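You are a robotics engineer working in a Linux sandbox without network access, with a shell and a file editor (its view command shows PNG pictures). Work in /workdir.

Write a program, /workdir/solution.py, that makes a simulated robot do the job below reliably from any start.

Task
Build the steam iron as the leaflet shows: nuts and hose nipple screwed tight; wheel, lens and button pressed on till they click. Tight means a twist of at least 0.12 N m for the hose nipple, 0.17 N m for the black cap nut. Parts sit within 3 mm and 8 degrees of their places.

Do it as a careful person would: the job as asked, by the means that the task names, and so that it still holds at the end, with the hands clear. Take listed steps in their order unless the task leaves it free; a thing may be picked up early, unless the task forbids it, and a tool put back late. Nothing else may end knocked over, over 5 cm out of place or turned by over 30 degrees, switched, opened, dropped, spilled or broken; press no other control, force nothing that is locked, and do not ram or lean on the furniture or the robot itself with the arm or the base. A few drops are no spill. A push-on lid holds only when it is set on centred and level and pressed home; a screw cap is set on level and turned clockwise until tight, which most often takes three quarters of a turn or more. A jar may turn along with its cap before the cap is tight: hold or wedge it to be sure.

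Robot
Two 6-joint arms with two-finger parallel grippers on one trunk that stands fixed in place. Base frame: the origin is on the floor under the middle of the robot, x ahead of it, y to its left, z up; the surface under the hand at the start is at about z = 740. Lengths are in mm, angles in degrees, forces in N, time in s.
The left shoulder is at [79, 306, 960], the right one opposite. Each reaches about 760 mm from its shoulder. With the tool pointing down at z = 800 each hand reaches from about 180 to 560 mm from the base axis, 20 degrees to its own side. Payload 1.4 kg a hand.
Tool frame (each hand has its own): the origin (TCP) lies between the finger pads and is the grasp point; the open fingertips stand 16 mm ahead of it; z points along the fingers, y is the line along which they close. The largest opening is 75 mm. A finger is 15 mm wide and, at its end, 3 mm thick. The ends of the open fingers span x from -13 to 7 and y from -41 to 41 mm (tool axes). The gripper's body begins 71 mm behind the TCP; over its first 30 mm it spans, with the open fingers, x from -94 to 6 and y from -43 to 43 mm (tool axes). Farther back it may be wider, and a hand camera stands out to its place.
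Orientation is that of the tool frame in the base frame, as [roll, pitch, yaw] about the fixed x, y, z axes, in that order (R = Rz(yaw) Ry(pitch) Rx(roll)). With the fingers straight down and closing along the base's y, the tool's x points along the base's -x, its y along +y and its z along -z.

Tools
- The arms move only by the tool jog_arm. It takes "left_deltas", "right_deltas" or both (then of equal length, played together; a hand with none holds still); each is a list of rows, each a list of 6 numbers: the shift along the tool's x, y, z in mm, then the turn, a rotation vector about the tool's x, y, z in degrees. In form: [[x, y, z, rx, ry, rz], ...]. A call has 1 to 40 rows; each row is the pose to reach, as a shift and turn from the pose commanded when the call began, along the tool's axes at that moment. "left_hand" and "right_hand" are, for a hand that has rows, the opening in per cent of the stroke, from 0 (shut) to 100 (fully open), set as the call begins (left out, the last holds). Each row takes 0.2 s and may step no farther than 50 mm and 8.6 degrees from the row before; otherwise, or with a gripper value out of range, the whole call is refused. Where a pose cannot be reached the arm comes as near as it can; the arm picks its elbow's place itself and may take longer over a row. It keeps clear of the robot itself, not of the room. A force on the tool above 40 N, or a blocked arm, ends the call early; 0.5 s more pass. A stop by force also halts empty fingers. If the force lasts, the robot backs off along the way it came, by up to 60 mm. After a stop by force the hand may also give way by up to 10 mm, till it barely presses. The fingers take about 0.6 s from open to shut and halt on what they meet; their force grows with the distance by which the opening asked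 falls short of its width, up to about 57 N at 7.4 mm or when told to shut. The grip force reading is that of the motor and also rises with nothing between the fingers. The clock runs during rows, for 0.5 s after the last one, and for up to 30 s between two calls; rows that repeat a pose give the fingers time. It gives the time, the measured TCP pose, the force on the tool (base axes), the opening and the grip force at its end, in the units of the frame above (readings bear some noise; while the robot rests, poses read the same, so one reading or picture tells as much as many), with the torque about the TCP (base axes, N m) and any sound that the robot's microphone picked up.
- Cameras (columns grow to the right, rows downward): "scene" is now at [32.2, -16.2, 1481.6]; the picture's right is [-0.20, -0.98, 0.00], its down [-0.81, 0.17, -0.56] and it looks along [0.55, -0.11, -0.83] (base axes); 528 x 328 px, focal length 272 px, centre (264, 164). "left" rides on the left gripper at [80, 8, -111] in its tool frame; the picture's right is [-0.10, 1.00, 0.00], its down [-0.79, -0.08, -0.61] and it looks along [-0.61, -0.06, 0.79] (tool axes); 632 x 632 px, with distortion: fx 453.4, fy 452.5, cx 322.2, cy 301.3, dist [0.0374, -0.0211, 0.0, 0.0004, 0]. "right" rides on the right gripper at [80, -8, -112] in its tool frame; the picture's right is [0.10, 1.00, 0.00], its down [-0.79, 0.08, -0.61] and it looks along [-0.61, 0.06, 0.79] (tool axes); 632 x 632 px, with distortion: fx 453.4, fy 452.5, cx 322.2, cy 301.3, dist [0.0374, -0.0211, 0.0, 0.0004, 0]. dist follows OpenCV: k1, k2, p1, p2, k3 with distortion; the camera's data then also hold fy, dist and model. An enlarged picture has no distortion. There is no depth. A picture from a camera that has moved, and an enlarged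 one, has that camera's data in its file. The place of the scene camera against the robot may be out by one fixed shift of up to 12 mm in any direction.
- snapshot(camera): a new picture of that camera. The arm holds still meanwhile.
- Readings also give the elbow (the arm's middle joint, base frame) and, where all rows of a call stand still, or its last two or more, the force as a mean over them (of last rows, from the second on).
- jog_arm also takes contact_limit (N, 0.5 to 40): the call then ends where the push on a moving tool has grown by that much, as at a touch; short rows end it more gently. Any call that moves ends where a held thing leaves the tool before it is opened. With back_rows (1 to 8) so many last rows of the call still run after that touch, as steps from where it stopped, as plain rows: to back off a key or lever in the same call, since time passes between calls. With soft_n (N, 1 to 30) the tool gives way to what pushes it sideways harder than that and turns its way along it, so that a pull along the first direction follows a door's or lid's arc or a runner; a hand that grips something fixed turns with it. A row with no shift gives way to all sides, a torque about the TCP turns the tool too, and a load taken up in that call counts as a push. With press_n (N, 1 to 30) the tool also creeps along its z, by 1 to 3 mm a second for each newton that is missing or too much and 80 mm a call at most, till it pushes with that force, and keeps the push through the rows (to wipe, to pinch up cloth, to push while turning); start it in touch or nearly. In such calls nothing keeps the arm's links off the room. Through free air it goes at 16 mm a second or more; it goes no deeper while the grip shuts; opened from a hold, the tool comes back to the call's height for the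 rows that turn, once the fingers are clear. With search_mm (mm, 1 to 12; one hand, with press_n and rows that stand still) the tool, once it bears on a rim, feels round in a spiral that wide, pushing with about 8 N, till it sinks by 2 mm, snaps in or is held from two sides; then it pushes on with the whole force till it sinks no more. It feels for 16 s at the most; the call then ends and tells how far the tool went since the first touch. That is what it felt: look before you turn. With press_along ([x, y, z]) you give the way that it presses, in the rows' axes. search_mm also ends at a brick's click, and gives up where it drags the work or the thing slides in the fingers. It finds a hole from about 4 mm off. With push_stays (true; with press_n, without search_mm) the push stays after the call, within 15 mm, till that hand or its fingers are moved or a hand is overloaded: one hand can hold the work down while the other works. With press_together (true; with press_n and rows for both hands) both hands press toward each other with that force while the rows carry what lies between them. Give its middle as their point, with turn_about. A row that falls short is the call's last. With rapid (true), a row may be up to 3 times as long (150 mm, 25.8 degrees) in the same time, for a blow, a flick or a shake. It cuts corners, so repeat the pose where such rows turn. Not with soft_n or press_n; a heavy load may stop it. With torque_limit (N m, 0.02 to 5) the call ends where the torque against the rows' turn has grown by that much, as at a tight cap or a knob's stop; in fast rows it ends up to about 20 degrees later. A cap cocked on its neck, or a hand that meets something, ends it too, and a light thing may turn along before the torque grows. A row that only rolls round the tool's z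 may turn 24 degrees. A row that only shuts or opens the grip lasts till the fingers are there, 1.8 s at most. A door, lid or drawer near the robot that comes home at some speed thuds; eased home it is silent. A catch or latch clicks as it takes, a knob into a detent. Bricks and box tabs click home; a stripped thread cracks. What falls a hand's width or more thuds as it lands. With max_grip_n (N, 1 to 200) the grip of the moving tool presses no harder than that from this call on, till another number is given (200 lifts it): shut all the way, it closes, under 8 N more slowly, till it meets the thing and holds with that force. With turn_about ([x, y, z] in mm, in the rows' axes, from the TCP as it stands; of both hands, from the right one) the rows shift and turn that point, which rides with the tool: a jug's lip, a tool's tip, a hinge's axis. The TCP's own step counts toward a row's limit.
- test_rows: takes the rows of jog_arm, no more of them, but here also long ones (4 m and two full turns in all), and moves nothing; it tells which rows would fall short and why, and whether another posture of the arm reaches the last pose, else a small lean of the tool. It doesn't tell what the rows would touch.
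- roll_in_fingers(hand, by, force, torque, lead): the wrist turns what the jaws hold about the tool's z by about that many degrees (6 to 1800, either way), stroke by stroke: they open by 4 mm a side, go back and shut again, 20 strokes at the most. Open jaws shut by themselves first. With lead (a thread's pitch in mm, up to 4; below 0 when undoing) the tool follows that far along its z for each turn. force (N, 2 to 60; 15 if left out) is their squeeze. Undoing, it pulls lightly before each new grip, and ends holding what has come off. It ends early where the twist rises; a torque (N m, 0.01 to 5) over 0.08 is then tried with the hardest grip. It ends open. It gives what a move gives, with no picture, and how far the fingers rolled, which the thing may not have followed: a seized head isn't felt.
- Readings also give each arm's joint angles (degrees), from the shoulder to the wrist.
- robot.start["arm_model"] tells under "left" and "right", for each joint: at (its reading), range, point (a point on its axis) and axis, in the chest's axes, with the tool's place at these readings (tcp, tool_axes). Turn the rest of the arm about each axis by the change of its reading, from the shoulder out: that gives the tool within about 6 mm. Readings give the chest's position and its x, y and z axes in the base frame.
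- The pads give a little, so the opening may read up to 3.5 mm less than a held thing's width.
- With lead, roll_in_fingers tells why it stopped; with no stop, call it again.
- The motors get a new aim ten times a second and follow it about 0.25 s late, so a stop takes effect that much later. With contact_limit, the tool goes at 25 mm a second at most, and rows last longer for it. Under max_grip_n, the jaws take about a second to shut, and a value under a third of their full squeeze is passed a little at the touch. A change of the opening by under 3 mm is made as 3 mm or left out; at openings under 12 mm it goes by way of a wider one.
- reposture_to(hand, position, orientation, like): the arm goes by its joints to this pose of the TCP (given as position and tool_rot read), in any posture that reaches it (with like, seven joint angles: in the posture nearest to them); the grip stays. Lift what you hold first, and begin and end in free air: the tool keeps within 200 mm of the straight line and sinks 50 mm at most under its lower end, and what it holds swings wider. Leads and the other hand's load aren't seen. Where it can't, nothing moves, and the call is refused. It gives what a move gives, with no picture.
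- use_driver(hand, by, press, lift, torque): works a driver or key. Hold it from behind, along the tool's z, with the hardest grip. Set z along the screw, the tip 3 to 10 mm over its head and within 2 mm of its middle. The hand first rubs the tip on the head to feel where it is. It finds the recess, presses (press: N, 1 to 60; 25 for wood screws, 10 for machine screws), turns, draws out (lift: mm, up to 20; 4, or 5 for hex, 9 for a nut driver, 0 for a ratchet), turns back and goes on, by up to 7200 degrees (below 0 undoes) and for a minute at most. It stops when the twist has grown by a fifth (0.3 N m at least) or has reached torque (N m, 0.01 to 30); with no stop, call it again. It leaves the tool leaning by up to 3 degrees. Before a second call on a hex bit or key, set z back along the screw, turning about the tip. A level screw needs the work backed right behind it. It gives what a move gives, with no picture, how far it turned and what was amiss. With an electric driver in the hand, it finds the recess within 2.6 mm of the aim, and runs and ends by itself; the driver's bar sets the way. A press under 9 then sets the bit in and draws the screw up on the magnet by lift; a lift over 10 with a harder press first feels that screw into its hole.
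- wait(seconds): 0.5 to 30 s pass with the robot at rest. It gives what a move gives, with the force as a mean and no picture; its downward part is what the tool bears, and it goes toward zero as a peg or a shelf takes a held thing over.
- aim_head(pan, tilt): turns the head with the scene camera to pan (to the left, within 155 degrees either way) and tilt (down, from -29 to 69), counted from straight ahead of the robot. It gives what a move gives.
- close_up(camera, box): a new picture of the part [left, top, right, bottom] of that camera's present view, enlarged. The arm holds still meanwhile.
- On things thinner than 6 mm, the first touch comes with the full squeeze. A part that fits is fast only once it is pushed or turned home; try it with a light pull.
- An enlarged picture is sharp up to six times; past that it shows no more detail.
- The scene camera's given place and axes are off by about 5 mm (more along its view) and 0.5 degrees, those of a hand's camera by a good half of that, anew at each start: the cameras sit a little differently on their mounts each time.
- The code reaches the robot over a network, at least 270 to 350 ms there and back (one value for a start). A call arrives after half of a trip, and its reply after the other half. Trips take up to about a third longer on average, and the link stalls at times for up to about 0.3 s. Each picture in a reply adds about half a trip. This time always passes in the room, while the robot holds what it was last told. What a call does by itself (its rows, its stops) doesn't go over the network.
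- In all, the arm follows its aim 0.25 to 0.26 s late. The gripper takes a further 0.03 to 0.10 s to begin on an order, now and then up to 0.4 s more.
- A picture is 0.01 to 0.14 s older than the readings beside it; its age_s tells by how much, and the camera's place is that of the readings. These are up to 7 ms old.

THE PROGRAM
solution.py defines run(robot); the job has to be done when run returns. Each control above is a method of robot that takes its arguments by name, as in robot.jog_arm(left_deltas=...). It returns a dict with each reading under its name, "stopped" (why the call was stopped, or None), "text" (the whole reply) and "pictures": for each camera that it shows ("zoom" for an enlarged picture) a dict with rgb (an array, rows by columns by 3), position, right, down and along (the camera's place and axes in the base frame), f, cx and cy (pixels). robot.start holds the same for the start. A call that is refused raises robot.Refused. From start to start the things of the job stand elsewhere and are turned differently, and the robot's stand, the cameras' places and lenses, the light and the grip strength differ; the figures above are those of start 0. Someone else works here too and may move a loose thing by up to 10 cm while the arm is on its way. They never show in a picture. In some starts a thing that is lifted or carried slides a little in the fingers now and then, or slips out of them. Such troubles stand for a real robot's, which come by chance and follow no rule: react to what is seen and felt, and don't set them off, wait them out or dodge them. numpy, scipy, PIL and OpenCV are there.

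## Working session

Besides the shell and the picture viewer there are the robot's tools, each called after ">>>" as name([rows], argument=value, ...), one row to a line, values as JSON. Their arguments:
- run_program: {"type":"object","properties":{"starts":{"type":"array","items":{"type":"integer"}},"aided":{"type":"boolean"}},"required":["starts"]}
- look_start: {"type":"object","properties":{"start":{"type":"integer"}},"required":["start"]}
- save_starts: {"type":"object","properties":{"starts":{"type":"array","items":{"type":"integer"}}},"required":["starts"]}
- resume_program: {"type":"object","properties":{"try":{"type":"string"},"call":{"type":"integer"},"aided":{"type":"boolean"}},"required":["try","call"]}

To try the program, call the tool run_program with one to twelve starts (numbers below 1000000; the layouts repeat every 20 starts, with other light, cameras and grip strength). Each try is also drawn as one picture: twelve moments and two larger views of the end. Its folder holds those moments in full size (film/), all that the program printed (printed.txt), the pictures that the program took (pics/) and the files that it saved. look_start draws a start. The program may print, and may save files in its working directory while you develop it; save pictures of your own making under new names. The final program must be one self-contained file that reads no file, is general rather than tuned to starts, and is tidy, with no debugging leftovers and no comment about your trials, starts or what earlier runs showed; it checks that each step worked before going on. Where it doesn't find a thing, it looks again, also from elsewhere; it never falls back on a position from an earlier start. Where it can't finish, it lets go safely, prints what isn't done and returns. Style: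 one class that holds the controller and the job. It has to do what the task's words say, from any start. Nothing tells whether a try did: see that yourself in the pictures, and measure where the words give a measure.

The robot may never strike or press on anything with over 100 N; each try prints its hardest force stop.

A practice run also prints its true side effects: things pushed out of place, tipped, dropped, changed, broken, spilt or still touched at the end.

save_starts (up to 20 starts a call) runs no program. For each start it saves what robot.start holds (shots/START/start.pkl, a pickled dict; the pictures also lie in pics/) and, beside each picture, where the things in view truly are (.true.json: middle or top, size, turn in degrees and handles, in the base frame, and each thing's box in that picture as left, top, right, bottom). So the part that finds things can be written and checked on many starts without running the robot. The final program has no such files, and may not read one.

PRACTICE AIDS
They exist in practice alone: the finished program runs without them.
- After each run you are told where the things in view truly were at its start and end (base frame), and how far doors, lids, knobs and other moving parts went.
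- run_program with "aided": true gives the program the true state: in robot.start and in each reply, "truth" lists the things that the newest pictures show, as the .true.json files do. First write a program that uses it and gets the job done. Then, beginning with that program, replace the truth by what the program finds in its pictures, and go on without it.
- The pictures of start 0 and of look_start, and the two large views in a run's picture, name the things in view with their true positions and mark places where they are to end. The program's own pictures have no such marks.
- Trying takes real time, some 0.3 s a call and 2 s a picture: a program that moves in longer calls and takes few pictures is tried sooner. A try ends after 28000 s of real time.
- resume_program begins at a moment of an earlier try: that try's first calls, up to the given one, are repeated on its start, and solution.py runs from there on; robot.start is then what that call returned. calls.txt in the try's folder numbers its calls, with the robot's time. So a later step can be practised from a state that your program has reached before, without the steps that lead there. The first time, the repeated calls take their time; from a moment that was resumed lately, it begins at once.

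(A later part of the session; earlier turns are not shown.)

```bash
cd /workdir && sed -n 1,420p src/h_robot.py
```

```text
# ----------------------------------------------------------------------------- the controller and the job

CLEAR = STUD_TOP + 20
# How far a part that would hide the iron is held to the side while the iron is sought.
ASIDE = {'cover': 95, 'handle': 45}
# Where a part is aimed, from its seat, in one trial after the other.
TRIALS = ((0, 0), (0, 0), (0, 0), (0.8, 0), (-0.4, 0.7), (-0.4, -0.7))
# For each joint: how far it trails its command, how far it hangs off it, and its play against the motor.
FRICTION = np.radians([[0.62, 0], [1.3, -0.22], [0.87, -0.19], [0.84, 0], [0.85, 0], [0.77, 0]])
PLAY = np.radians([0.18, 0.03, 0.03, 0.1, 0.11, 0.07])
# The weight of the heavier parts in N, and how far each joint gives under a N mm.
WEIGHT = {'element': 1.4, 'plate': 1.9, 'cover': 2.7, 'handle': 0.6}
GIVE = 1e-3 / np.array([80, 80, 80, 10, 10, 10])
# The most that friction in the wrist adds to the reading of a twist, in N m.
WRIST_DRAG = 0.17
# The readings' error: a pose that holds only nearby, offsets of the joints, and a shift of the whole arm.
NEARBY = spread(1.2, 1.2, 1.2, 0.35, 0.35, 0.35)
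ERROR = block_diag(NEARBY, np.radians(1.6) ** 2 * np.eye(6), np.diag([100.0, 100.0, 9.0]))


class IronBuilder:
    def __init__(self, robot):
        self.robot, self.reading = robot, robot.start
        self.command = {hand: self.read(hand) for hand in SIDE}
        self.angles = {hand: joints(hand, self.read(hand)) for hand in SIDE}
        self.error, self.error_doubt = {}, {}
        self.doubt_readings()
        self.friction = {hand: FRICTION.copy() for hand in SIDE}
        self.friction_doubt = {hand: np.tile(np.radians(0.18) ** 2 * np.eye(2), (6, 1, 1)) for hand in SIDE}
        self.frames, self.shapes, self.doubts = {}, {}, {}
        self.fixtures, self.edge, self.bare, self.views = [(ROBOT, np.eye(4))], None, None, {}
        self.parked, self.watching, self.unladen, self.hold = set(), set(), {}, None
        self.done, self.snapped, self.let_go_at = 0, False, 0.0

    # ------------------------------------------------------------------------- the arms

    def call(self, tool, **arguments):
        reply = getattr(self.robot, tool)(**arguments)
        self.snapped |= re.search('heard:.*(snap|click)', reply['text']) is not None
        if 'left_position' in reply:
            self.reading = reply
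            for hand in SIDE:
                motors = joints(hand, self.read(hand))
                self.angles[hand] = self.angles[hand].clip(motors - PLAY, motors + PLAY)
        return reply

    def read(self, hand):
        R = Rotation.from_euler('xyz', self.reading[hand + '_tool_rot'], degrees=True)
        return pose(self.reading[hand + '_position'], R.as_matrix())

    def width(self, hand):
        return self.reading[hand + '_gripper_width']

    def doubt_readings(self):
        for hand in SIDE:
            self.error[hand], self.error_doubt[hand] = np.zeros(len(ERROR)), ERROR.copy()

    def tool(self, hand, error=None):
        """Where the tool truly is, as far as the readings' error is known."""
        error = self.error[hand] if error is None else error
        return pose(error[12:]) @ nudged(forward(hand, self.angles[hand] + error[6:12]), error[:6])

    def aim(self, hand, T):
        """What the joints read when the tool is truly at T."""
        error, T = self.error[hand], np.array(T)
        T[..., :3, 3] -= error[:3] + error[12:]
        T[..., :3, :3] = Rotation.from_rotvec(-error[3:6]).as_matrix() @ T[..., :3, :3]
        return joints(hand, T) - error[6:12]

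    def effort(self, hand, T):
        return strain(self.aim(hand, T))

    def sag(self, hand, angles):
        """How far the joints give under what the hand holds."""
        return sum(WEIGHT.get(kind_of(name), 0) * slopes(lambda q: forward(hand, q) @ self.frames[name][1], angles)[2]
                   for name in self.carried(hand)) * GIVE

    def resync(self, hand):
        """Makes the command known again after a call that chose its own end."""
        angles = self.angles[hand] + self.friction[hand][:, 1] + self.sag(hand, self.angles[hand])
        T = forward(hand, angles.clip(JOINT_LOW - 0.05, JOINT_HIGH + 0.05))
        self.command[hand] = self.read(hand)
        with contextlib.suppress(self.robot.Refused):
            self.call('reposture_to', hand=hand, position=T[:3, 3].tolist(),
                      orientation=Rotation.from_matrix(T[:3, :3]).as_euler('xyz', degrees=True).tolist())
            self.command[hand] = T

    def jog(self, hand, poses, opening=None, **options):
        """Commands these poses, a row each, and gives the last reply."""
        rows, last = [], self.command[hand]
        for T in poses:
            change = gap(last, T)
            rows += [nudged(last, share * change) for share in np.linspace(0, 1, int(span(change) / 48) + 2)[1:]]
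            last = T
        if opening is not None:
            options[hand + '_hand'] = float(np.clip(opening / 0.75, 0, 100))
        for first in range(0, len(rows), 40):
            twists = [pose_twist(inverse(self.command[hand]) @ T) for T in rows[first:first + 40]]
            options[hand + '_deltas'] = [np.r_[t[:3], np.degrees(t[3:])].round(3).tolist() for t in twists]
            reply = self.call('jog_arm', **options)
            self.command[hand] = rows[first + len(twists) - 1]
            if 'out of reach' in reply['text']:
                reply = dict(reply, stopped='out of reach')
            if reply['stopped']:
                self.resync(hand)
                break
        self.parked.discard(hand)
        self.watching.discard(hand)
        return reply

    def drive(self, hand, goals, opening=None, learn=True, **options):
        """Takes the joints through their goals, leading each by its friction band."""
        band, hang = self.friction[hand].T
        start = self.angles[hand]
        reached, sense, commands = start, np.zeros(6), []
        for goal in goals:
            driven = np.abs(goal - reached) > np.where((goal - reached) * sense > 0, 0, np.radians(0.12))
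            self.angles[hand] = np.where(driven & ((goal - reached) * sense < 0), reached, self.angles[hand])
            sense = np.where(driven, np.sign(goal - reached), sense)
            reached = np.where(driven, goal, reached)
            commands.append(forward(hand, reached + sense * band + hang + self.sag(hand, reached)))
        reply = self.jog(hand, commands + commands[-1:], opening, **options)
        if learn and not reply['stopped'] and reached[2] > np.radians(42):
            lag = joints(hand, self.command[hand]) - self.angles[hand] - self.sag(hand, reached)
            for k in np.flatnonzero(np.abs(reached - goals[max(len(goals) - 4, 0)] if len(goals) > 3 else reached - start) > np.radians(0.5)):
                sight, doubt = np.array([sense[k], 1.0]), self.friction_doubt[hand][k]
                variance = sight @ doubt @ sight + np.radians(0.2) ** 2
                gain, bound = doubt @ sight / variance, 2 * np.sqrt(variance)
                self.friction[hand][k] += gain * np.clip(lag[k] - sight @ self.friction[hand][k], -bound, bound)
                doubt += np.diag(np.radians([0.02, 0.04]) ** 2) - np.outer(gain, sight @ doubt)
        return reply

    def follow(self, hand, *legs, speed=42.0, last=1.5, opening=None, **options):
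        """Runs along legs of true poses and slows down between them."""
        goals = []
        for leg in legs:
            path = self.aim(hand, leg)
            goals += paced(hand, path.clip(JOINT_LOW - 0.03, JOINT_HIGH + 0.03), speed, last if leg is legs[-1] else 8.0)
        reply = self.drive(hand, goals, opening, **options)
        if reply['stopped']:
            raise RuntimeError('the %s arm was stopped: %s' % (hand, reply['stopped']))
        return reply

    def move(self, hand, goal, **options):
        return self.follow(hand, line(self.tool(hand), goal), **options)

    def miss(self, hand, goal, point, long=False, swinging=False):
        """The weighted error of a point that rides with the tool, and how the joints change it.

        With swinging, it is the error that is left once the shoulder has taken the point to the goal's height.
        """
        J = slopes(lambda angles: forward(hand, angles) @ pose(point), self.angles[hand])
        if swinging:
            J[:2] -= np.outer(J[:2, 1] / J[2, 1], J[2])
        J *= np.array([1, 1, 0.15 if swinging else 0.45, 20, 20, 48 if long else 4])[:, None]
        return J @ (self.aim(hand, goal) - self.angles[hand]), J

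    def settle(self, hand, goal, tolerance, *measure):
        """Corrects what friction left over, with those joints that do it best."""
        for _ in range(5):
            miss, J = self.miss(hand, goal, *measure)
            if np.linalg.norm(miss) < tolerance:
                return
            scatter = (J ** 2).sum(0) * np.radians([0.1, 0.18, 0.25, 0.18, 0.13, 0.14]) ** 2
            ways = []
            for chosen in map(np.array, list(itertools.product((False, True), repeat=6))[1:]):
                step = np.zeros(6)
                step[chosen] = np.linalg.solve(J[:, chosen].T @ J[:, chosen] + 300 * np.eye(chosen.sum()), miss @ J[:, chosen])
                step = (self.angles[hand] + step).clip(JOINT_LOW - 0.03, JOINT_HIGH + 0.03) - self.angles[hand]
                ways.append((((miss - J @ step) ** 2).sum() + 0.6 * scatter[chosen].sum() + 300 * step @ step, step))
            step = min(ways, key=lambda way: way[0])[1]
            run_up = np.sign(step) * np.maximum(np.abs(step), np.radians(0.55))
            shares = (0.6, 0.3, 0) if np.allclose(run_up, step) else (1, 1, 0.6, 0.3, 0)
            self.drive(hand, [self.angles[hand] + step - share * run_up for share in shares])

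    def carried(self, hand):
        return [name for name in self.shapes if self.frames[name][0] == hand]

    def aloft(self, hand, T, height, fits=lambda T: True):
        """T raised to a height, and drawn in as far as it takes for the arm to reach it and for it to fit."""
        T = lifted(T, max(height - T[2, 3], 0))
        inward = pose(-4 * unit((T[:3, 3] - arm_base(hand)) * [1, 1, 0]))
        for _ in range(60):
            if self.aim(hand, T)[2] > JOINT_LOW[2] and fits(T):
                break
            T = inward @ T
        return T

    def route(self, hand, goal):
        """The legs of a way up, over everything, past the leaflet and down to the goal."""
        bulk = np.vstack([gripper_shape(75)['skin']]
                         + [apply(self.frames[name][1], self.shapes[name]['skin']) for name in self.carried(hand)])
        tall = solid_world([body for body in self.fixtures if body[0] is LEAFLET] or [(ROBOT, np.eye(4))])['solids']
        start = self.tool(hand)
        height = TABLE + CLEAR - min((bulk @ T[2, :3]).min() for T in (start, goal))
        up, down = ([self.aloft(hand, T, z) for z in np.linspace(T[2, 3], max(height, T[2, 3]), 20)] for T in (start, goal))
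        over = [self.aloft(hand, forward(hand, q), height, lambda T: distance(tall, apply(T, bulk), 15) >= 15)
                for q in np.linspace(joints(hand, up[-1]), joints(hand, down[-1]), 40)]
        over = up[-1:] + over + down[-1:]
        return [leg for leg in (up, over, down[::-1]) if leg is over or span(gap(leg[0], leg[-1])) > 1]

    def travel(self, hand, goal, opening=None):
        for other in set(SIDE) - self.parked - {hand}:
            self.park(other)
        self.follow(hand, *self.route(hand, goal), opening=opening)
        self.renew_nearby(hand)

    def renew_nearby(self, hand):
        """Drops that part of the readings' error which held only where the hand was."""
        self.error[hand][:6] = self.error_doubt[hand][:6] = self.error_doubt[hand][:, :6] = 0
        self.error_doubt[hand][:6, :6] = NEARBY

    def park(self, hand):
        """Takes an arm out of the other's way and out of the head camera's view."""
        self.follow(hand, *self.route(hand, tool_pose((130, 590 * SIDE[hand], 950), np.radians(70) * SIDE[hand])), last=8.0)
        self.parked.add(hand)

    def rise(self, hand, height):
        T = self.tool(hand)
        self.follow(hand, [self.aloft(hand, T, z) for z in np.linspace(T[2, 3], height, 20)], speed=25.0, last=5.0)

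    def push(self, hand, force, **options):
        """Pushes straight down for a moment."""
        self.call('jog_arm', press_n=force, press_along=(-self.read(hand)[2, :3]).tolist(), **options,
                  **{hand + '_deltas': [[0] * 6] * 10})
        self.resync(hand)

    def set_fingers(self, hand, opening):
        self.jog(hand, [self.command[hand]], opening)

    def relax(self, hand):
        """Stops pushing."""
        self.drive(hand, [self.angles[hand]])

    def open_fingers(self, hand, opening):
        self.friction[hand], self.friction_doubt[hand] = self.unladen.pop(hand, (self.friction[hand], self.friction_doubt[hand]))
        self.relax(hand)
        self.set_fingers(hand, opening)

    # ------------------------------------------------------------------------- the eyes

    def where(self, name):
        return world_pose(self.frames, name)

    def add(self, name, parent, T, doubt):
        self.frames[name], self.shapes[name], self.doubts[name] = (parent, T), SHAPES[kind_of(name)], doubt

    def forget(self, name):
        del self.frames[name], self.shapes[name], self.doubts[name]

    def loose(self):
        return [name for name in self.shapes if self.frames[name][0] is None and name != IRON]

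    def assembly(self):
        return [name for name in self.shapes if IRON in lineage(self.frames, name)]

    def world(self, without=()):
        """Everything that stands on the table, as one shape."""
        return solid_world(self.fixtures + [(shape, self.where(name)) for name, shape in self.shapes.items()
                                            if name not in without and self.frames[name][0] not in SIDE])

    def tray_under(self, point):
        for shape, T in self.fixtures:
            if shape is TRAY and (np.abs(apply(inverse(T), point)[:2]) < (160, 133)).all():
                return T
        return None

    def floor(self, point):
        return TABLE if self.tray_under(point) is None else TRAY_FLOOR

    def find_mount(self, hand):
        """Places a hand's camera on its tool by the fingers that it sees."""
        picture, camera = self.robot.start['pictures'][hand], hand + ' camera'
        frames = {hand: (None, np.eye(4)), camera: (hand, inverse(self.read(hand)) @ camera_pose(picture))}
        view = make_view(picture, camera)
        self.frames.update(fit(frames, {hand: finger_outline(self.width(hand))}, [(view, hand)],
                               {camera: spread(3, 3, 3, 0.3, 0.3, 0.3)}, [(view, [hand])])[0])

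    def snapshot(self, camera):
        picture = self.call('snapshot', camera=camera)['pictures'][camera]
        self.views[camera] = make_view(picture, camera + ' camera')
        return picture

    def enlarge(self, camera, point, zoom):
        """A close-up about a point."""
        view, size = self.views[camera], self.views[camera]['size']
        corner = (project(view, self.where(view['frame']), point)[0] - size / zoom / 2).clip(0, size - size / zoom)
        reply = self.call('close_up', camera=camera, box=np.r_[corner, corner + size / zoom].round(1).tolist())
        return make_view(reply['pictures']['zoom'], view['frame'])

    def in_view(self, view, name):
        uv, local = project(view, self.where(view['frame']), apply(self.where(name), self.shapes[name]['skin']))
        inside = (uv > 0).all(1) & (uv < view['size']).all(1) & (local[:, 2] > 40) & (local[:, 2] < 1000)
        return inside.mean() > 0.1

    def error_slopes(self, hand):
        """How the tool moves, along its own axes, with each part of the readings' error."""
        back = self.tool(hand)[:3, :3].T
        return block_diag(back, back) @ slopes(lambda error: self.tool(hand, error), self.error[hand])

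    def leeway(self, name):
        """How far a body may have been pushed, or have slid in the fingers."""
        parent, T = self.frames[name]
        if parent in SIDE:
            return carried_doubt(inverse(T), spread(3, 0.3, 3, 1, 6, 1))
        yaw = 4 * (kind_of(name) in LONG)
        return spread(1, 1, 4, 1, 1, yaw / 4) if parent else spread(6, 6, 0, 0, 0, yaw)

    def drift(self, name):
        """How far a frame may get from where it was seen, by the next look."""
        if name == 'scene camera':
            return spread(0.6, 0.6, 0.6, 0.05, 0.05, 0.05)
        long, parent = kind_of(name) in LONG, self.frames[name][0]
        if parent is None:
            return spread(0.6, 0.6, 0, 0, 0, 0.3 * long)
        return spread(0.2, 0.2, 0.05, 0.03, 0.03, 0.15 * long) if parent == IRON else spread(0.2, 0.2, 0.2, 0.15, 0.3, 0.15)

    def look(self, hand, wanted, spot=None, zoom=3.0):
        """Fits the hand and all that it sees to new pictures, and tells whether the wanted bodies were found.

        A spot is also seen enlarged: from the hand, from the head, and from the other hand if that is a witness.
        """
        self.frames.update({arm: (None, self.tool(arm)) for arm in SIDE})
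        error, doubt, G = self.error[hand], self.error_doubt[hand], self.error_slopes(hand)
        doubt[:6, :6] += NEARBY / 12
        self.snapshot(hand)
        views, arms = [self.views[hand]], [hand]
        if spot is not None:
            arms += self.watching - {hand}
            views += [self.enlarge(arm, spot, zoom) for arm in arms] + [self.enlarge('scene', spot, 6)]
        priors = {arm: self.error_slopes(arm) @ self.error_doubt[arm] @ self.error_slopes(arm).T for arm in arms}
        shapes = {**self.shapes, **{arm: gripper_shape(round(self.width(arm))) for arm in SIDE}}
        sights = [(view, name) for view in views for name in self.shapes
                  if self.frames[name][0] in (None, IRON, hand) and self.in_view(view, name)]
        searches = []
        for view in views:
            names = sorted((name for seen_in, name in sights if seen_in is view), key=lambda name: -len(shapes[name]['skin']))
            searches += [(view, [name for name in names if self.frames[name][0] != hand])]
            searches += [(view, [name]) for name in names if view is views[0] and self.frames[name][0] != IRON
                         or self.frames[name][0] == hand and kind_of(name) in LONG]
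        trusting = [(view, names) for view, names in searches if names != self.carried(hand)]
        moving = {frame for view, name in sights for frame in lineage(self.frames, name) + [view['frame']]}
        results = []
        for shifted, sought in (((), searches), ((), trusting), (wanted, searches))[::1 if self.carried(hand) else 2]:
            free = {name: self.doubts[name] + (self.leeway(name) if name in shifted else 0)
                    for name in sorted(moving & set(self.doubts))}
            frames, support, doubts = fit(self.frames, shapes, sights, {**priors, **free}, sought)
            shares = [share_found(frames, sights, support, name) for name in wanted]
            self.note(hand, frames, shapes, sights, support, shares)  #dev
            results.append((min(shares) - 0.03 * bool(shifted), frames, doubts))
            if min(shares) > 0.6:
                break
        share, frames, doubts = max(results, key=lambda result: result[0])
        if share > 0.43:
            self.frames, gain = frames, doubt @ G.T @ np.linalg.inv(priors[hand])
            doubt -= gain @ (priors[hand] - doubts[hand]) @ gain.T
            for _ in range(3):
                error += gain @ pose_twist(inverse(self.tool(hand)) @ frames[hand][1])
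            self.doubts.update({name: left + self.drift(name) for name, left in doubts.items() if name not in SIDE})
        return share > 0.43

    def find(self, hand, wanted, spot=None, zoom=3.0):
        if not self.look(hand, wanted, spot, zoom):
            raise RuntimeError('the %s is not seen where it was' % ' or the '.join(map(kind_of, wanted)))

    def viewpoints(self, hand, point, distance, tilts):
        """The tool poses that point at a point from a distance, the easiest first."""
        tools = np.array([tool_pose(point, yaw, tilt) @ pose((0, 0, -distance))
                          for yaw in np.radians(range(0, 360, 10)) for tilt in np.radians(tilts)])
        efforts, world = self.effort(hand, tools) + np.abs(self.aim(hand, tools)[:, 4:]).sum(1) / 4, self.world()
        return [tools[k] for k in np.argsort(efforts)
                if np.isfinite(efforts[k]) and clearance(gripper_shape(75), tools[k], world, 30) >= 30]

    def call_witness(self, hand):
        """Has the other hand watch the iron from the side, while this one works over it."""
        other, = set(SIDE) - {hand}
        centre, gripper = apply(self.where(IRON), (0, 0, STEPS[self.done][2] - 20)), gripper_shape(75)
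        busy = solid_world([(gripper, self.tool(hand)), (WORKROOM, self.where(IRON))])
        head_ray = unit((centre - self.where('scene camera')[:3, 3])[:2])

        def cost(T):
            eye = apply(T, self.frames[other + ' camera'][1][:3, 3])
            hidden = blocked(gripper, apply(inverse(self.tool(hand)), eye), apply(inverse(self.tool(hand)), [centre]), 10)
            return self.effort(other, T) + 2 * abs(T[:2, 2] @ head_ray) + 2 * T[2, 2] ** 2 + 5 * hidden[0]

        tools = [T for distance in (240, 290) for T in self.viewpoints(other, centre, distance, (40, 52))
                 if (T[1, 3] - centre[1]) * SIDE[other] > 100 and clearance(gripper, T, busy, 45) >= 45]
        if tools and other not in self.watching:
            self.log('witness', min(tools, key=cost)[:3, 2:].T, np.degrees(self.aim(other, min(tools, key=cost))))  #dev
            self.follow(other, *self.route(other, min(tools, key=cost)), opening=75)
            self.renew_nearby(other)
            if self.look(other, [IRON], centre, 1.8):
                self.watching.add(other)

    def table_pictures(self):
        """Enlarged head pictures that cover the table within the arms' reach."""
        for hand in sorted(set(SIDE) - self.parked):
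            self.park(hand)
        self.call('aim_head', pan=0, tilt=58)
        head, size = camera_pose(self.snapshot('scene')), self.views['scene']['size']
        self.frames['scene camera'], self.doubts['scene camera'] = (None, head), spread(7, 7, 7, 0.5, 0.5, 0.5)
        uv = project(self.views['scene'], head, spots((190, 850), (-680, 680), TRAY_FLOOR))[0]
        low, high, tile = uv.min(0).clip(0), uv.max(0).clip(None, size), size / 4
        counts = np.ceil((high - low) / (tile - 3)).astype(int)
        corners = itertools.product(*(np.linspace(a, b, n) for a, b, n in zip(low, high - tile, counts)))
        return [self.call('close_up', camera='scene', box=np.r_[corner, corner + tile].round(1).tolist())['pictures']['zoom']
                for corner in corners]

    def survey(self):
        """Finds the table's edge, the trays, the leaflet, the iron and the parts that are still loose."""
        picture, camera = table_map(self.table_pictures())
        view = make_view(picture, 'map')
        colours = colour_maps(view['image'])
        bench = max(blobs(colours['ground'] > 0.5, 9, 0), key=cv2.contourArea)
        free = cv2.fillConvexPoly(np.zeros(view['image'].shape[:2], np.uint8), cv2.convexHull(bench), 1)
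        self.edge = near_edge(bench)
        self.fixtures = [(ROBOT, np.eye(4))] + [(TRAY, T) for T in find_trays(colours, camera[:3, 3])]
        paper = (np.maximum(colours['white'], colours['steel']) > 0.5) & (free > 0)
```

```bash
cd /workdir && sed -n 420,720p src/h_robot.py
```

```text
        paper = (np.maximum(colours['white'], colours['steel']) > 0.5) & (free > 0)
        for outline in sorted((b for b in blobs(paper, 15, 8000) if b[:, 1].min() < 100), key=len)[-1:]:
            self.fixtures.append((LEAFLET, near_edge(outline)))
            cv2.fillPoly(free, [outline], 0)
        for name in self.loose():
            self.forget(name)
        top = free.copy()
        self.find_iron(view, camera, colours, free)
        for kind in SWATCHES:
            names = ['%s %d' % (kind, k) for k, step in enumerate(STEPS) if step[0] == kind]
            names = [name for name in names if name not in self.shapes]
            z = TRAY_FLOOR + RIB_HEIGHT * (kind == 'washer')
            guesses = likely_poses(view, camera, colours, kind, z, free > 0, len(names) + 2) if names else []
            found = sorted((refined(view, camera, kind, T, score, {}) for score, T in guesses), key=lambda found: -found[0])
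            self.log('survey', kind, [(round(float(score), 2), T[:2, 3].round().tolist()) for score, T in found]) if names else 0  #dev
            for name, (score, T) in zip(names, found):
                if score > 0.3:
                    cover_up(free, view, camera, T, SHAPES[kind])
                    self.add_loose(name, T, camera[:3, 3])
        self.bare = cv2.blur(np.where(free, colours['ground'], 1) * top, (15, 15)) > 0.4

    def find_iron(self, view, camera, colours, free):
        """Finds the iron by the large parts that it bears, or near where it stood last."""
        fitted = {name: self.frames[name][1] for name in self.assembly() if name != IRON}
        marks = {kind_of(name): T for name, T in fitted.items() if kind_of(name) in ('cover', 'handle')} or {IRON: np.eye(4)}
        guesses = [(0.6, self.where(IRON))] if fitted else []
        for kind, place in marks.items():
            found = likely_poses(view, camera, colours, kind, TABLE + place[2, 3], free > 0, 4)
            guesses += [(0.6 if fitted else score, lifted(T, -place[2, 3])) for score, T in found]
        found = [refined(view, camera, IRON, T, score, fitted) for score, T in guesses]
        self.log('survey iron', [(round(float(score), 2), T[:2, 3].round().tolist(), round(np.degrees(yaw_of(T)))) for score, T in found])  #dev
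        score, T = max(found, key=lambda found: found[0], default=(0, None))
        if score < 0.25:
            raise RuntimeError('the iron was not found')
        self.add(IRON, None, T, spread(3, 3, 0.1, 0.05, 0.05, 2))
        for name in self.assembly():
            cover_up(free, view, camera, self.where(name), self.shapes[name])

    def add_loose(self, name, T, eye):
        """Takes note of a part that was seen from eye as if it stood in a tray."""
        tray, on_rib = self.tray_under(T[:3, 3]), kind_of(name) == 'washer'
        if tray is None:
            T, on_rib = pose((T[:3, 3] - eye) * (TABLE - T[2, 3]) / (T[2, 3] - eye[2])) @ T, False
        if on_rib:
            self.fixtures.append((RIB, level(T[:3, 3], yaw_of(tray))))
        self.add(name, None, T, spread(3, 3, 4 if on_rib else 0.1, 0.05, 0.05, 2 * (kind_of(name) in LONG)))

    # ------------------------------------------------------------------------- choosing the way

    def part_for(self, index):
        """The part for a step: the one that is under way, or else the nearest of its kind."""
        kind = STEPS[index][0]
        names = [name for name in self.shapes if kind_of(name) == kind]
        begun = [name for name in names if self.frames[name][0] in SIDE or name in self.assembly()[index + 1:]]
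        loose = sorted((name for name in names if self.frames[name][0] is None), key=lambda name: self.where(name)[0, 3])
        if not begun + loose:
            raise RuntimeError('no %s was found' % kind)
        return (begun + loose)[0]

    def takings(self, name):
        """By hand, hold and spin: the cost of gripping a part where it stands."""
        grips, widths, costs, _ = holds(kind_of(name))
        tools, world, fixtures = self.where(name) @ spins(kind_of(name)) @ grips[:, None], self.world(), self.world(self.shapes)
        efforts = {hand: self.effort(hand, tools) + self.effort(hand, lifted(tools, 12)) for hand in SIDE}
        room = np.full(tools.shape[:2], np.inf)
        for k in zip(*np.nonzero(np.isfinite(np.minimum(*efforts.values())))):
            room[k] = costs[k[0]] + crowding(tools[k], opening_for(widths[k[0]], 5.5), world, TABLE)
            room[k] += crowding(tools[k], widths[k[0]], fixtures, TABLE) if np.isfinite(room[k]) else 0
        return {hand: room + efforts[hand] for hand in SIDE}

    def puttings(self, index, irons):
        """By hand, pose of the iron, hold and spin: the cost of putting a step's part on."""
        tools, costs, _ = seatings(index)
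        able = np.isfinite(costs)
        low = irons[:, None] @ tools[able]
        high = lifted(low, CLEAR - STEPS[index][1][2])
        body = (low[..., 0, :] @ np.c_[cuboid((-94, 108), (-40, 40), (-110,)), np.ones(4)].T).min(-1)
        result = {hand: np.full((len(irons), *costs.shape), np.inf) for hand in SIDE}
        for hand in SIDE:
            result[hand][:, able] = np.where(body > 180, costs[able], np.inf) + self.effort(hand, low) + self.effort(hand, high)
        return result

    def choose_station(self):
        """The place of the iron at which the remaining steps are done with the least strain."""
        now, world = self.where(IRON), self.world(self.assembly())
        places = [self.edge @ level((x, y - self.edge[1, 3], 0), np.radians(yaw))
                  for x in range(55, 240, 20) for y in range(-240, 241, 20) for yaw in range(-180, 180, 15)]
        places = np.array([now] + [T for T in places if apply(inverse(self.edge) @ T, SHAPES[IRON]['skin'])[:, 0].min() > -8
                                   and clearance(SHAPES[IRON], T, world, 15) >= 15])
        total = np.array([0] + [2 + 0.3 * abs(wrap(yaw_of(T) - yaw_of(now))) for T in places[1:]])
        for index in range(self.done, len(STEPS)):
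            kind, putting = STEPS[index][0], self.puttings(index, places)
            ways = [8 + (holds(kind)[2] + putting[hand].min(2)).min(1) for hand in SIDE]
            for name in [name for name in self.loose() if kind_of(name) == kind][:1]:
                ways += [(taking.min(1) + putting[hand].min(2)).min(1) for hand, taking in self.takings(name).items()]
            total += np.min(ways, 0).clip(None, 60)
            if kind in TIGHT:
                total += 20 / (0.3 + np.max([(putting[hand][:, 0] < 4).sum(1) for hand in SIDE], 0))
        self.log('station cost', total[0], total.min())  #dev
        return places[total.argmin()]

    def choose_way(self, name):
        """The cost, hand, hold and spin for taking a part straight to its seat."""
        taking, putting = self.takings(name), self.puttings(self.done, self.where(IRON)[None])
        totals = {hand: taking[hand] + putting[hand][0].min(1)[:, None] for hand in SIDE}
        return min((total.min(), hand, *np.unravel_index(total.argmin(), total.shape)) for hand, total in totals.items())

    def choose_stop(self, name, taking, putting=None):
        """The cost, hand, hold and place for setting a part down on the bare table, on its way to its seat.

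        taking and putting give, by hand and hold, what the ways to this stop and from it cost at their other ends.
        """
        kind, shape, now = kind_of(name), self.shapes[name], self.where(name)
        (grips, widths, costs, _), world = holds(kind), self.world([name])
        index = max(self.done, KINDS.index(kind))
        putting = putting or {hand: cost[0].min(1) for hand, cost in self.puttings(index, self.where(IRON)[None]).items()}
        places = [level((x, y, self.floor((x, y, 0))), yaw) for x in range(240, 620, 30) for y in range(-630, 631, 30)
                  for yaw in np.radians(range(0, 360, 20) if kind in LONG else [0])]
        places = [T for T in places if lies_on(self.bare, apply(T, shape['skin'][::5])) and clearance(shape, T, world, 22) >= 22]
        places = np.reshape(places, (-1, 1, 4, 4)) @ spins(kind)
        tools = places[:, None] @ grips[:, None]
        efforts = {hand: self.effort(hand, tools) + self.effort(hand, lifted(tools, 50)) for hand in SIDE}
        onward = np.min([efforts[hand] + (costs + putting[hand])[:, None] for hand in SIDE], 0)
        best = (np.inf,)
        for hand in SIDE:
            arrival = efforts[hand] + taking[hand][:, None]
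            totals = arrival.min((1, 2)) + onward.min((1, 2)) + np.linalg.norm(places[:, 0, :2, 3] - now[:2, 3], axis=1) / 300
            for k in np.argsort(totals):
                if totals[k] < best[0]:
                    (hold, spin), _ = both = [np.unravel_index(cost[k].argmin(), cost[k].shape) for cost in (arrival, onward)]
                    room = sum(crowding(tools[k][way], opening_for(widths[way[0]], 5.5), world, TABLE) for way in both)
                    best = min(best, (totals[k] + room, hand, hold, places[k, spin]), key=lambda way: way[0])
        return best

    # ------------------------------------------------------------------------- carrying

    def take(self, hand, name, hold, spin):
        """Grips a part that stands on the table or in a tray."""
        kind = kind_of(name)
        grip, width = holds(kind)[0][hold], holds(kind)[1][hold]
        self.frames[name] = (None, self.where(name) @ spins(kind)[spin])
        rise = self.shapes[name]['skin'][:, 2].max() + 22 - grip[2, 3]

        def above():
            T, G = self.where(name) @ grip, self.error_slopes(hand)[:3]
            return self.aloft(hand, T, T[2, 3] + rise + min(3 * np.sqrt(np.trace(G @ self.error_doubt[hand] @ G.T)), 60))

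        self.travel(hand, above(), opening_for(width, 5.5))
        for _ in range(3):
            self.find(hand, [name], self.where(name)[:3, 3] if kind == 'washer' else None)
            if span(gap(self.tool(hand), above())) < 16:
                break
            self.move(hand, above())
        goal, floor = self.where(name) @ grip, self.floor(self.where(name)[:3, 3])
        goal = lifted(goal, max(floor - 0.5 - apply(goal, gripper_shape(0)['skin'][:8])[:, 2].min(), 0))
        path = [self.aloft(hand, goal, z) for z in goal[2, 3] + np.linspace(rise, 0, 12)]
        self.move(hand, path[0], speed=14.0)
        self.settle(hand, path[0], 2.5, PAD)
        self.follow(hand, path, speed=14.0)
        self.settle(hand, goal, 1.4, PAD)
        if self.tool(hand)[2, 3] > goal[2, 3] + 4:
            raise RuntimeError('the fingers did not get down to the %s' % kind)
        self.set_fingers(hand, 0)
        if not max(width - 4, 1.5) < self.width(hand) < width + 2.5:
            raise RuntimeError('the %s was missed' % kind)
        self.hold, self.unladen[hand] = hold, (self.friction[hand].copy(), self.friction_doubt[hand].copy())
        self.friction_doubt[hand][1:5, 1, 1] += np.radians(0.4) ** 2 * (kind in LONG)
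        slid = (inverse(self.where(name) @ grip) @ self.tool(hand))[:3, 3] * [1, 0, 1]
        self.add(name, hand, inverse(grip @ pose(slid)), carried_doubt(grip, spread(1.5, 0.3, 1.5, 0.8, 3, 0.8)))

    def set_down(self, hand, name, place):
        """Lowers a held part to a place on the table, and lets go of it."""
        self.move(hand, self.aloft(hand, lifted(place, -2) @ inverse(self.frames[name][1]), 0), speed=6.0, learn=False)
        self.add(name, None, place, spread(6, 6, 0, 0, 0, 5 * (kind_of(name) in LONG)))
        self.open_fingers(hand, opening_for(self.width(hand), 12 if name == IRON else 6))
        self.rise(hand, place[2, 3] + self.shapes[name]['skin'][:, 2].max() + 40)

    def stop_over(self, hand, name, place):
        """Carries a held part to a place on the table."""
        self.travel(hand, lifted(place, 35) @ inverse(self.frames[name][1]))
        self.look(hand, [name])
        self.settle(hand, lifted(place, 35) @ inverse(self.frames[name][1]), 4.0, PAD)
        self.set_down(hand, name, place)
        self.find(hand, [name])

    def relay(self, name, limit=np.inf, putting=None):
        """Moves a loose part to a better place on the table if that costs less than limit; tells whether it did."""
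        taking = self.takings(name)
        way = self.choose_stop(name, {hand: taking[hand].min(1) for hand in SIDE}, putting)
        self.log('stop', *way[:3], way[-1][:2, 3] if len(way) > 1 else '')  #dev
        if way[0] < limit:
            _, hand, hold, place = way
            self.take(hand, name, hold, taking[hand][hold].argmin())
            self.stop_over(hand, name, place)
        return way[0] < limit

    def fetch(self, name):
        """Takes a part up, by way of a stop on the table if that spares the arms much strain."""
        for stops in range(3):
            cost, hand, hold, spin = self.choose_way(name)
            self.log('way', name, cost, hand, hold, spin)  #dev
            if cost < 9 or stops == 2 or not self.relay(name, cost - 4):
                break
        if not np.isfinite(cost):
            raise RuntimeError('the %s cannot be brought to its seat' % kind_of(name))
        self.take(hand, name, hold, spin)

    def rake(self, hand, name):
        """Draws a part that stands too far off nearer, in the loop of the element."""
        hook, inward = self.part_for(0), bearing(hand, self.where(name)[:3, 3]) + np.pi
        if not np.isfinite(self.takings(hook)[hand][RAKE, 0]):
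            costs = np.where(np.arange(len(holds('element')[0])) == RAKE, 0, np.inf)
            if not self.relay(hook, putting={arm: costs if arm == hand else costs + np.inf for arm in SIDE}):
                raise RuntimeError('there is no room to take the element as a rake')
        self.take(hand, hook, RAKE, 0)
        world = self.world([name])

        def loop_at(shift, pitch, height=6.0):
            T = level(self.where(name)[:3, 3] + shift + UP * height, inward) @ pose(R=turn(1, -np.radians(pitch))) @ pose((-LOOP_X, 0, 0))
            lift = next((z for z in range(0, 10, 2) if clearance(self.shapes[hook], lifted(T, z), world, 0) >= 0), 10)
            return lifted(T, lift) @ inverse(self.frames[hook][1])

        draws = [turn(2, inward + angle)[:, 0] * length for angle in np.radians(range(-30, 31, 10)) for length in range(10, 81, 4)]
        draws = [draw for draw in draws if all(clearance(self.shapes[name], pose(share * draw) @ self.where(name), world, 2) >= 2
                                               for share in np.linspace(0.1, 1, 10))]
        draw = min(draws, key=lambda draw: np.linalg.norm(self.where(name)[:3, 3] + draw - arm_base(hand)), default=None)
        if draw is None:
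            raise RuntimeError('there is no room to draw the %s nearer' % kind_of(name))
        short = 4 * turn(2, inward)[:, 0]
        pitch = next((pitch for pitch in (10, 8, 6, 4) if self.aim(hand, loop_at(short, pitch))[2] > np.radians(42)), 2)
        self.log('rake', self.where(name)[:3, 3], draw, pitch, [(p, round(np.degrees(self.aim(hand, loop_at(short, p))[2])), round(apply(loop_at(short, p) @ self.frames[hook][1], (-68, 0, 4))[2] - TABLE)) for p in (2, 4, 6, 8, 10)], round(apply(loop_at(draw + LOOP_SLACK * unit(draw), 12) @ self.frames[hook][1], (-68, 0, 4))[2] - TABLE))  #dev
        self.travel(hand, loop_at(short, pitch, 75))
        for height in (75, 58):
            self.settle(hand, loop_at(short, pitch, height), 2.5, apply(self.frames[hook][1], (LOOP_X, 0, 0)))
            self.find(hand, [name, hook], self.where(name)[:3, 3] + UP * 30, 1.8)
        for height in (58, 27):
            self.move(hand, loop_at(short, pitch, height), speed=8.0)
            self.settle(hand, loop_at(short, pitch, height), 2.0, apply(self.frames[hook][1], (LOOP_X, 0, 0)))
        self.move(hand, loop_at(short, pitch), speed=5.0, learn=False)
        self.move(hand, loop_at(draw + LOOP_SLACK * unit(draw), 12), speed=5.0, learn=False)
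        self.move(hand, loop_at(draw, 12), speed=5.0, learn=False)
        self.move(hand, loop_at(draw, 12, 65), speed=8.0)
        self.add(name, None, pose(draw) @ self.where(name), spread(6, 6, 0, 0, 0, 0))
        self.find(hand, [name], self.where(name)[:3, 3] + UP * 30, 1.8)
        self.put_aside()

    def gather(self):
        """Brings the thermostat within easy reach, while the element is still at hand as a rake."""
        name = self.part_for(KINDS.index('thermostat'))
        for _ in range(4):
            place = self.where(name)[:3, 3]
            hand = min(SIDE, key=lambda hand: np.linalg.norm(place - arm_base(hand)))
            if np.linalg.norm((place - arm_base(hand))[:2]) < 675:
                return
            self.travel(hand, self.aloft(hand, tool_pose(place, bearing(hand, place), np.radians(35)), TABLE + 110), 30)
            self.find(hand, [name])
            if not self.relay(name):
                self.rake(hand, name)

    def shift_iron(self):
        """Takes the iron by a stud to where it is built best, in as many goes as the arms need."""
        goal, (grips, _, _, firm) = self.choose_station(), holds(IRON)
        for _ in range(5):
            now = self.where(IRON)
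            if span(gap(now, goal)) < 18:
                return
            taking, world, ways = self.takings(IRON), self.world(self.assembly()), [(np.inf,)]
            swing = wrap(yaw_of(goal) - yaw_of(now))
            for share, turning in itertools.product((1, 0.75, 0.5, 0.3), (swing, swing - np.copysign(2 * np.pi, swing))):
                path = np.array([level(now[:3, 3] + s * (goal - now)[:3, 3], yaw_of(now) + s * turning)
                                 for s in np.linspace(0, share, 25)])
                if clearance(SHAPES[IRON], path[-1], world, 8) < 8:
                    continue
                for lift, hand in itertools.product((3, 30, 75), SIDE):
                    if min(clearance(SHAPES[IRON], lifted(T, max(lift - 15, 0)), world, 8) for T in path[2:]) >= 8:
                        costs = taking[hand][:, 0] + self.effort(hand, lifted(path, lift)[:, None] @ grips).max(0)
                        costs[(firm & (self.done < 7)) != (lift > 3)] = np.inf
                        ways.append((costs.min() + 14 * (1 - share) + abs(turning) + lift / 25, hand, costs.argmin(), lift, path))
            way = min(ways, key=lambda way: way[0])
            self.log('shift', *way[:4])  #dev
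            if not np.isfinite(way[0]):
                return
            _, hand, hold, lift, path = way
            self.take(hand, IRON, hold, 0)
            tools = lifted(path @ grips[hold], lift)
            self.move(hand, tools[0], speed=14.0)
            self.settle(hand, tools[0], 4.0, PAD)
            self.follow(hand, tools, speed=25.0 if lift > 3 else 10.0)
            self.set_down(hand, IRON, path[-1])
            if not self.look(hand, [IRON]):
                self.survey()

    # ------------------------------------------------------------------------- putting together

    def seat(self):
        """This step's seat on the iron, shifted with the part that guides it."""
        kind, seat, entry, _ = STEPS[self.done]
        for name in self.assembly():
            if kind_of(name) == GUIDES.get(kind):
                T = self.frames[name][1]
                return np.r_[apply(T, (*seat[:2], entry - T[2, 3]))[:2], seat[2]]
```

```bash
cd /workdir && sed -n 720,994p src/h_robot.py
```

```text
                return np.r_[apply(T, (*seat[:2], entry - T[2, 3]))[:2], seat[2]]
        return np.array(seat, float)

    def offsets(self, name):
        """Where the middle of a part's foot, or its two holes, stand from this step's seat."""
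        ends = spots((-STUD_X, STUD_X) if kind_of(name) in LONG else (0,), (0,), 0)
        parent, T = self.frames[name]
        if parent in SIDE:
            T = inverse(self.where(IRON)) @ self.tool(parent) @ T
        return apply(T, ends) - ends - self.seat()

    def height(self, name):
        return self.offsets(name)[:, 2].max()

    def mount(self, hand, name):
        """Brings a held part over its seat, lines it up by sight and puts it on."""
        kind, seat, entry, ending = STEPS[self.done]
        costs = self.puttings(self.done, self.where(IRON)[None])[hand][0, self.hold]
        spin, long, way_in = costs.argmin(), kind in LONG, entry - seat[2]
        if not np.isfinite(costs[spin]):
            self.put_aside()
            raise RuntimeError('the seat of the %s is out of reach' % kind)

        def at(height, shift=(0, 0)):
            return self.where(IRON) @ pose(self.seat() + (*shift, height)) @ spins(kind)[spin] @ inverse(self.frames[name][1])

        def mouth():
            return apply(self.frames[name][1], (0, 0, STUD_TOP - entry if kind == 'cover' else 0))

        def sighting():
            spot = apply(self.tool(hand), mouth()) - UP * 45 * (kind == 'cover')
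            return hand, [IRON, name], spot, 1.8 if long else 3.0

        def gone_in():
            self.relax(hand)
            self.look(*sighting())
            self.log('entered', kind, way_in - self.height(name), self.offsets(name).round(1).tolist(), self.snapped)  #dev
            deep = way_in - self.height(name) > (4.5 if ending == 'slide' else 2.5)
            return self.snapped or deep and np.linalg.norm(self.offsets(name)[:, :2], axis=1).max() < 3 + 1.5 * long

        top, aside = CLEAR - seat[2], ASIDE.get(kind, 0)
        self.travel(hand, min(at(top, (0, aside)), at(top, (0, -aside)), key=lambda T: self.effort(hand, T)))
        if not self.look(hand, [IRON, name]):
            self.find(hand, [IRON, name], (apply(self.where(IRON), seat) + self.where(name)[:3, 3]) / 2, 1.8)
        if aside:
            self.move(hand, lifted(self.tool(hand), max(top - self.offsets(name)[:, 2].min(), 0)))
        self.move(hand, at(top), speed=25.0)
        if top > way_in + 30:
            self.settle(hand, at(top), 2.5, mouth(), long)
        depth, self.snapped = max(way_in - 12, -2), False
        for attempt, shift in enumerate(TRIALS):
            if attempt:
                self.move(hand, lifted(self.tool(hand), way_in + 4 - self.offsets(name)[:, 2].min()), speed=6.0)
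            if attempt > 1 or kind == 'cover':
                self.call_witness(hand)
            self.move(hand, swung(hand, at(way_in, shift), 6), speed=14.0)
            for tolerance in (1.2, 0.55, 0.55, 0.7, 0.9)[attempt > 0:]:
                self.settle(hand, swung(hand, at(way_in, shift), 6), tolerance, mouth(), long, True)
                self.find(*sighting())
                miss = np.linalg.norm(self.miss(hand, swung(hand, at(way_in, shift), 6), mouth(), long, True)[0])
                self.log('hover', kind, miss, self.offsets(name).round(1).tolist())  #dev
                if miss < min(tolerance + 0.25, 0.8):
                    break
            start = self.tool(hand)
            arc = [swung(hand, start, rise) for rise in np.linspace(0, at(way_in - 2)[2, 3] - start[2, 3], 4)]
            self.follow(hand, arc + line(arc[-1], at(depth)), speed=3.0, learn=False)
            if ending == 'snap' and not self.snapped and np.linalg.norm(self.offsets(name)[0, :2]) < 2:
                self.push(hand, 24)
            if gone_in():
                break
            if (attempt % 3 == 2 or ending == 'push') and not long and lean_of(start) > np.radians(150):
                self.move(hand, at(depth), speed=3.0, learn=False)
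                self.push(hand, 8, search_mm=4)
                self.move(hand, at(depth), speed=3.0, learn=False)
                if gone_in():
                    break
        else:
            raise RuntimeError('the %s did not go on' % kind)
        if ending == 'slide':
            drop = seatings(self.done)[2][self.hold, spin]
            for _ in range(3):
                with contextlib.suppress(RuntimeError):
                    self.move(hand, at(drop - 1), speed=5.0, learn=False, contact_limit=22)
                if self.height(name) < drop + 6:
                    break
                self.relax(hand)
                self.look(*sighting())
        elif ending != 'lay':
            self.push(hand, {'snap': 10 if self.snapped else 24, 'push': 16, 'screw': 4}[ending])
        self.log('seated', kind, self.height(name), self.snapped)  #dev
        self.let_go_at = self.height(name)
        place = pose(self.seat() + UP * (ending == 'screw') * self.height(name)) @ spins(kind)[spin]
        self.forget(name)
        self.add(name, IRON, place, spread(0.5, 0.5, 1.2, 0.2, 0.2, 0.6 * long))
        self.open_fingers(hand, opening_for(self.width(hand) + 1, 3.5))

    def sweep(self, hand, name, point, width):
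        """The longest clockwise run of yaws at which an upright tool fits about a point of a part on the iron."""
        centre, world = apply(self.where(name), point), self.world([name])
        yaws = bearing(hand, centre) + np.radians(np.arange(120, -121, -7.5))
        tools = np.array([tool_pose(centre, yaw) for yaw in yaws])
        return yaws[longest_run([effort < 2.5 and effort + crowding(T, width, world, TABLE) < 3.5
                                 for T, effort in zip(tools, self.effort(hand, tools))])]

    def come_to(self, name, point, width):
        """Brings the fingers of the hand that can turn most about a point of a part there; gives it and its yaws."""
        sweeps = {hand: self.sweep(hand, name, point, width) for hand in SIDE}
        hand = max(SIDE, key=lambda hand: len(sweeps[hand]) * (1 if hand in self.parked else 1.4))
        if not len(sweeps[hand]):
            raise RuntimeError('the %s cannot be reached on the iron' % kind_of(name))

        def goal(height):
            T = tool_pose(apply(self.where(name), point), np.median(sweeps[hand]))
            return self.aloft(hand, T, T[2, 3] + height)

        if np.linalg.norm(gap(self.tool(hand), goal(0))[:3]) > 6 or lean_of(self.tool(hand)) < np.radians(175):
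            self.travel(hand, goal(TABLE + CLEAR + 25 - goal(0)[2, 3]), width)
            for height in (25, 0):
                self.find(hand, [IRON])
                self.move(hand, goal(height), speed=14.0)
                self.settle(hand, goal(height), 1.2, PAD)
        return hand, sweeps[hand]

    def tighten(self, name):
        """Turns a part clockwise till it resists with more than the twist that is asked, also in a new grip."""
        kind = kind_of(name)
        point, width = holds(kind)[0][0][:3, 3], holds(kind)[1][0]
        hand, yaws = self.come_to(name, point, opening_for(width, 4))
        if len(yaws) < 5:
            raise RuntimeError('there is no room to turn the %s' % kind)

        def tools():
            return np.array([tool_pose(apply(self.where(name), point), yaw) for yaw in yaws])

        squeeze, resisted = 5.5, False
        for _ in range(450 // len(yaws)):
            here = np.argmin([span(gap(self.tool(hand), T)) for T in tools()])
            back = paced(hand, self.aim(hand, [self.tool(hand), *tools()[here::-1]]), 46.0, 3.0)
            self.drive(hand, [self.angles[hand]] * 4 + back, opening_for(width, 4))
            self.doubts[IRON] = self.doubts[IRON] + spread(1, 1, 0, 0, 0, 1)
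            self.doubts[name] = self.doubts[name] + spread(0, 0, 0.6, 0, 0, 0)
            self.find(hand, [IRON, name])
            self.settle(hand, tools()[0], 1.2, PAD)
            self.set_fingers(hand, width - squeeze)
            goals, twists = self.aim(hand, lifted(tools(), -2)), []
            for stage in np.split(goals, range(4, len(goals) - 2, 6)):
                reply = self.drive(hand, list(stage), learn=False)
                if reply['stopped'] or self.width(hand) < width - 3:
                    raise RuntimeError('the fingers lost the %s' % kind)
                twists.append(reply[hand + '_ft_torque'][2] - WRIST_DRAG)
                if twists[-1] > TIGHT[kind]:
                    break
            self.log('stroke', kind, 7.5 * len(yaws), 'h', self.height(name), np.array(twists) + WRIST_DRAG, 'lag', np.degrees(stage[-1] - self.angles[hand])[5], 'w', self.width(hand), reply[hand + '_gripper_force'])  #dev
            if resisted and twists[0] > TIGHT[kind]:
                self.open_fingers(hand, opening_for(width, 4))
                return hand
            resisted = twists[-1] > TIGHT[kind]
            if np.median(twists) > 0.03:
                squeeze = 9.0
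        raise RuntimeError('the %s did not get tight' % kind)

    def tamp(self, name):
        """Presses on a part with the tips of the shut fingers."""
        point = (24 * (kind_of(name) in LONG), 0, self.shapes[name]['skin'][:, 2].max() + 20)
        hand, _ = self.come_to(name, point, 0)
        self.push(hand, 30 if STEPS[self.done][3] == 'snap' else 15)
        return hand

    def inspect(self, hand, name):
        """Draws back and looks at a part on its seat, from other places too if need be."""
        self.rise(hand, TABLE + CLEAR + 20)
        centre, (_, seated), doubt = self.where(name)[:3, 3], self.frames[name], self.doubts[name] + spread(0, 0, 1, 0, 0, 0)
        stuck = lifted(seated, self.let_go_at - self.height(name))
        seen_from = []
        for _ in range(3):
            for T in (seated, stuck)[:1 + (self.let_go_at > 6)]:
                self.add(name, IRON, T, doubt)
                if self.look(hand, [IRON, name], self.where(name)[:3, 3], 1.8 if kind_of(name) in LONG else 3.0):
                    self.log('check', name, self.height(name), self.frames[name][1][:2, 3] - STEPS[self.done][1][:2], self.snapped)  #dev
                    return
            self.add(name, IRON, seated, doubt)
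            tools = [T for T in self.viewpoints(hand, centre, TABLE + CLEAR + 45 - centre[2], (0, 13, 24))
                     if all(span(gap(T, other)) > 300 for other in seen_from)]
            if not tools or len(seen_from) == 2:
                break
            seen_from.append(tools[0])
            self.travel(hand, tools[0], 60)
        if self.look(hand, [IRON], centre):
            self.forget(name)
        raise RuntimeError('the %s is not seen on its seat' % kind_of(name))

    def do_step(self):
        """Does what is still to be done for the present step, and checks it."""
        kind, seat, _, ending = STEPS[self.done]
        if not any(map(self.carried, SIDE)) and len(self.assembly()) == self.done + 1:
            if self.done == 0 or not np.isfinite(list(self.puttings(self.done, self.where(IRON)[None]).values())).any():
                self.shift_iron()
            if self.done == 0:
                self.gather()
        name = self.part_for(self.done)
        if self.frames[name][0] is None:
            self.fetch(name)
        hand = self.frames[name][0]
        if hand in SIDE:
            self.mount(hand, name)
        elif ending != 'screw':
            hand = self.tamp(name)
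        if ending == 'screw':
            hand = self.tighten(name)
        for tamped in range(3):
            hand = self.tamp(name) if tamped else hand
            self.inspect(hand, name)
            if self.height(name) < 3.5 and (self.snapped or ending != 'snap' or tamped == 2):
                T = self.frames[name][1]
                place = level(seat + np.r_[(T[:2, 3] - seat[:2]).clip(-1.5, 1.5), 0], yaw_of(T))
                return self.add(name, IRON, place, spread(0.7, 0.7, 0.3, 0.1, 0.1, 0.5 * (kind in LONG)))
        raise RuntimeError('the %s is not home' % kind)

    # ------------------------------------------------------------------------- the job

    def free_hands(self):
        """Opens the hands that hold no loose part, and sets the iron down if it is held."""
        for hand in SIDE:
            for name in self.carried(hand):
                self.frames[hand] = (None, self.tool(hand))
                if name == IRON:
                    self.set_down(hand, IRON, level([*self.where(IRON)[:2, 3], TABLE], yaw_of(self.where(IRON))))
                elif self.width(hand) < 2:
                    self.forget(name)
            if hand not in self.parked and not self.carried(hand):
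                self.open_fingers(hand, opening_for(self.width(hand), 4))

    def put_aside(self):
        """Sets what is held down on the table."""
        for hand in SIDE:
            for name in self.carried(hand):
                taking = {other: np.full(len(holds(kind_of(name))[0]), np.inf) for other in SIDE}
                taking[hand][self.hold] = 0
                way = self.choose_stop(name, taking)
                if np.isfinite(way[0]):
                    self.stop_over(hand, name, way[-1])

    def build(self):
        """Goes through the steps; after a setback it takes stock anew and tries again."""
        setbacks = 0
        self.prepare()
        while self.done < len(STEPS) and setbacks < 7:
            try:
                if setbacks or IRON not in self.shapes:
                    self.free_hands()
                    if setbacks in (3, 5):
                        self.doubt_readings()
                    self.survey()
                    if setbacks and (setbacks % 2 == 0 or self.done == 0):
                        self.put_aside()
                self.begin()  #dev
                self.do_step()
                self.done, setbacks = self.done + 1, 0
            except (RuntimeError, self.robot.Refused) as trouble:
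                print('Setback:', trouble)
                self.log('SETBACK', self.done, trouble)  #dev
                setbacks += 1
        for action in (self.free_hands, self.put_aside, *(functools.partial(self.park, hand) for hand in sorted(set(SIDE) - self.parked))):
            with contextlib.suppress(RuntimeError, self.robot.Refused):
                action()
        left = KINDS[self.done:]
        print('Not done: ' + ', '.join(left) if left else 'The iron is built.')

    def prepare(self):
        for hand in SIDE:
            self.find_mount(hand)


def run(robot):
    IronBuilder(robot).build()
```

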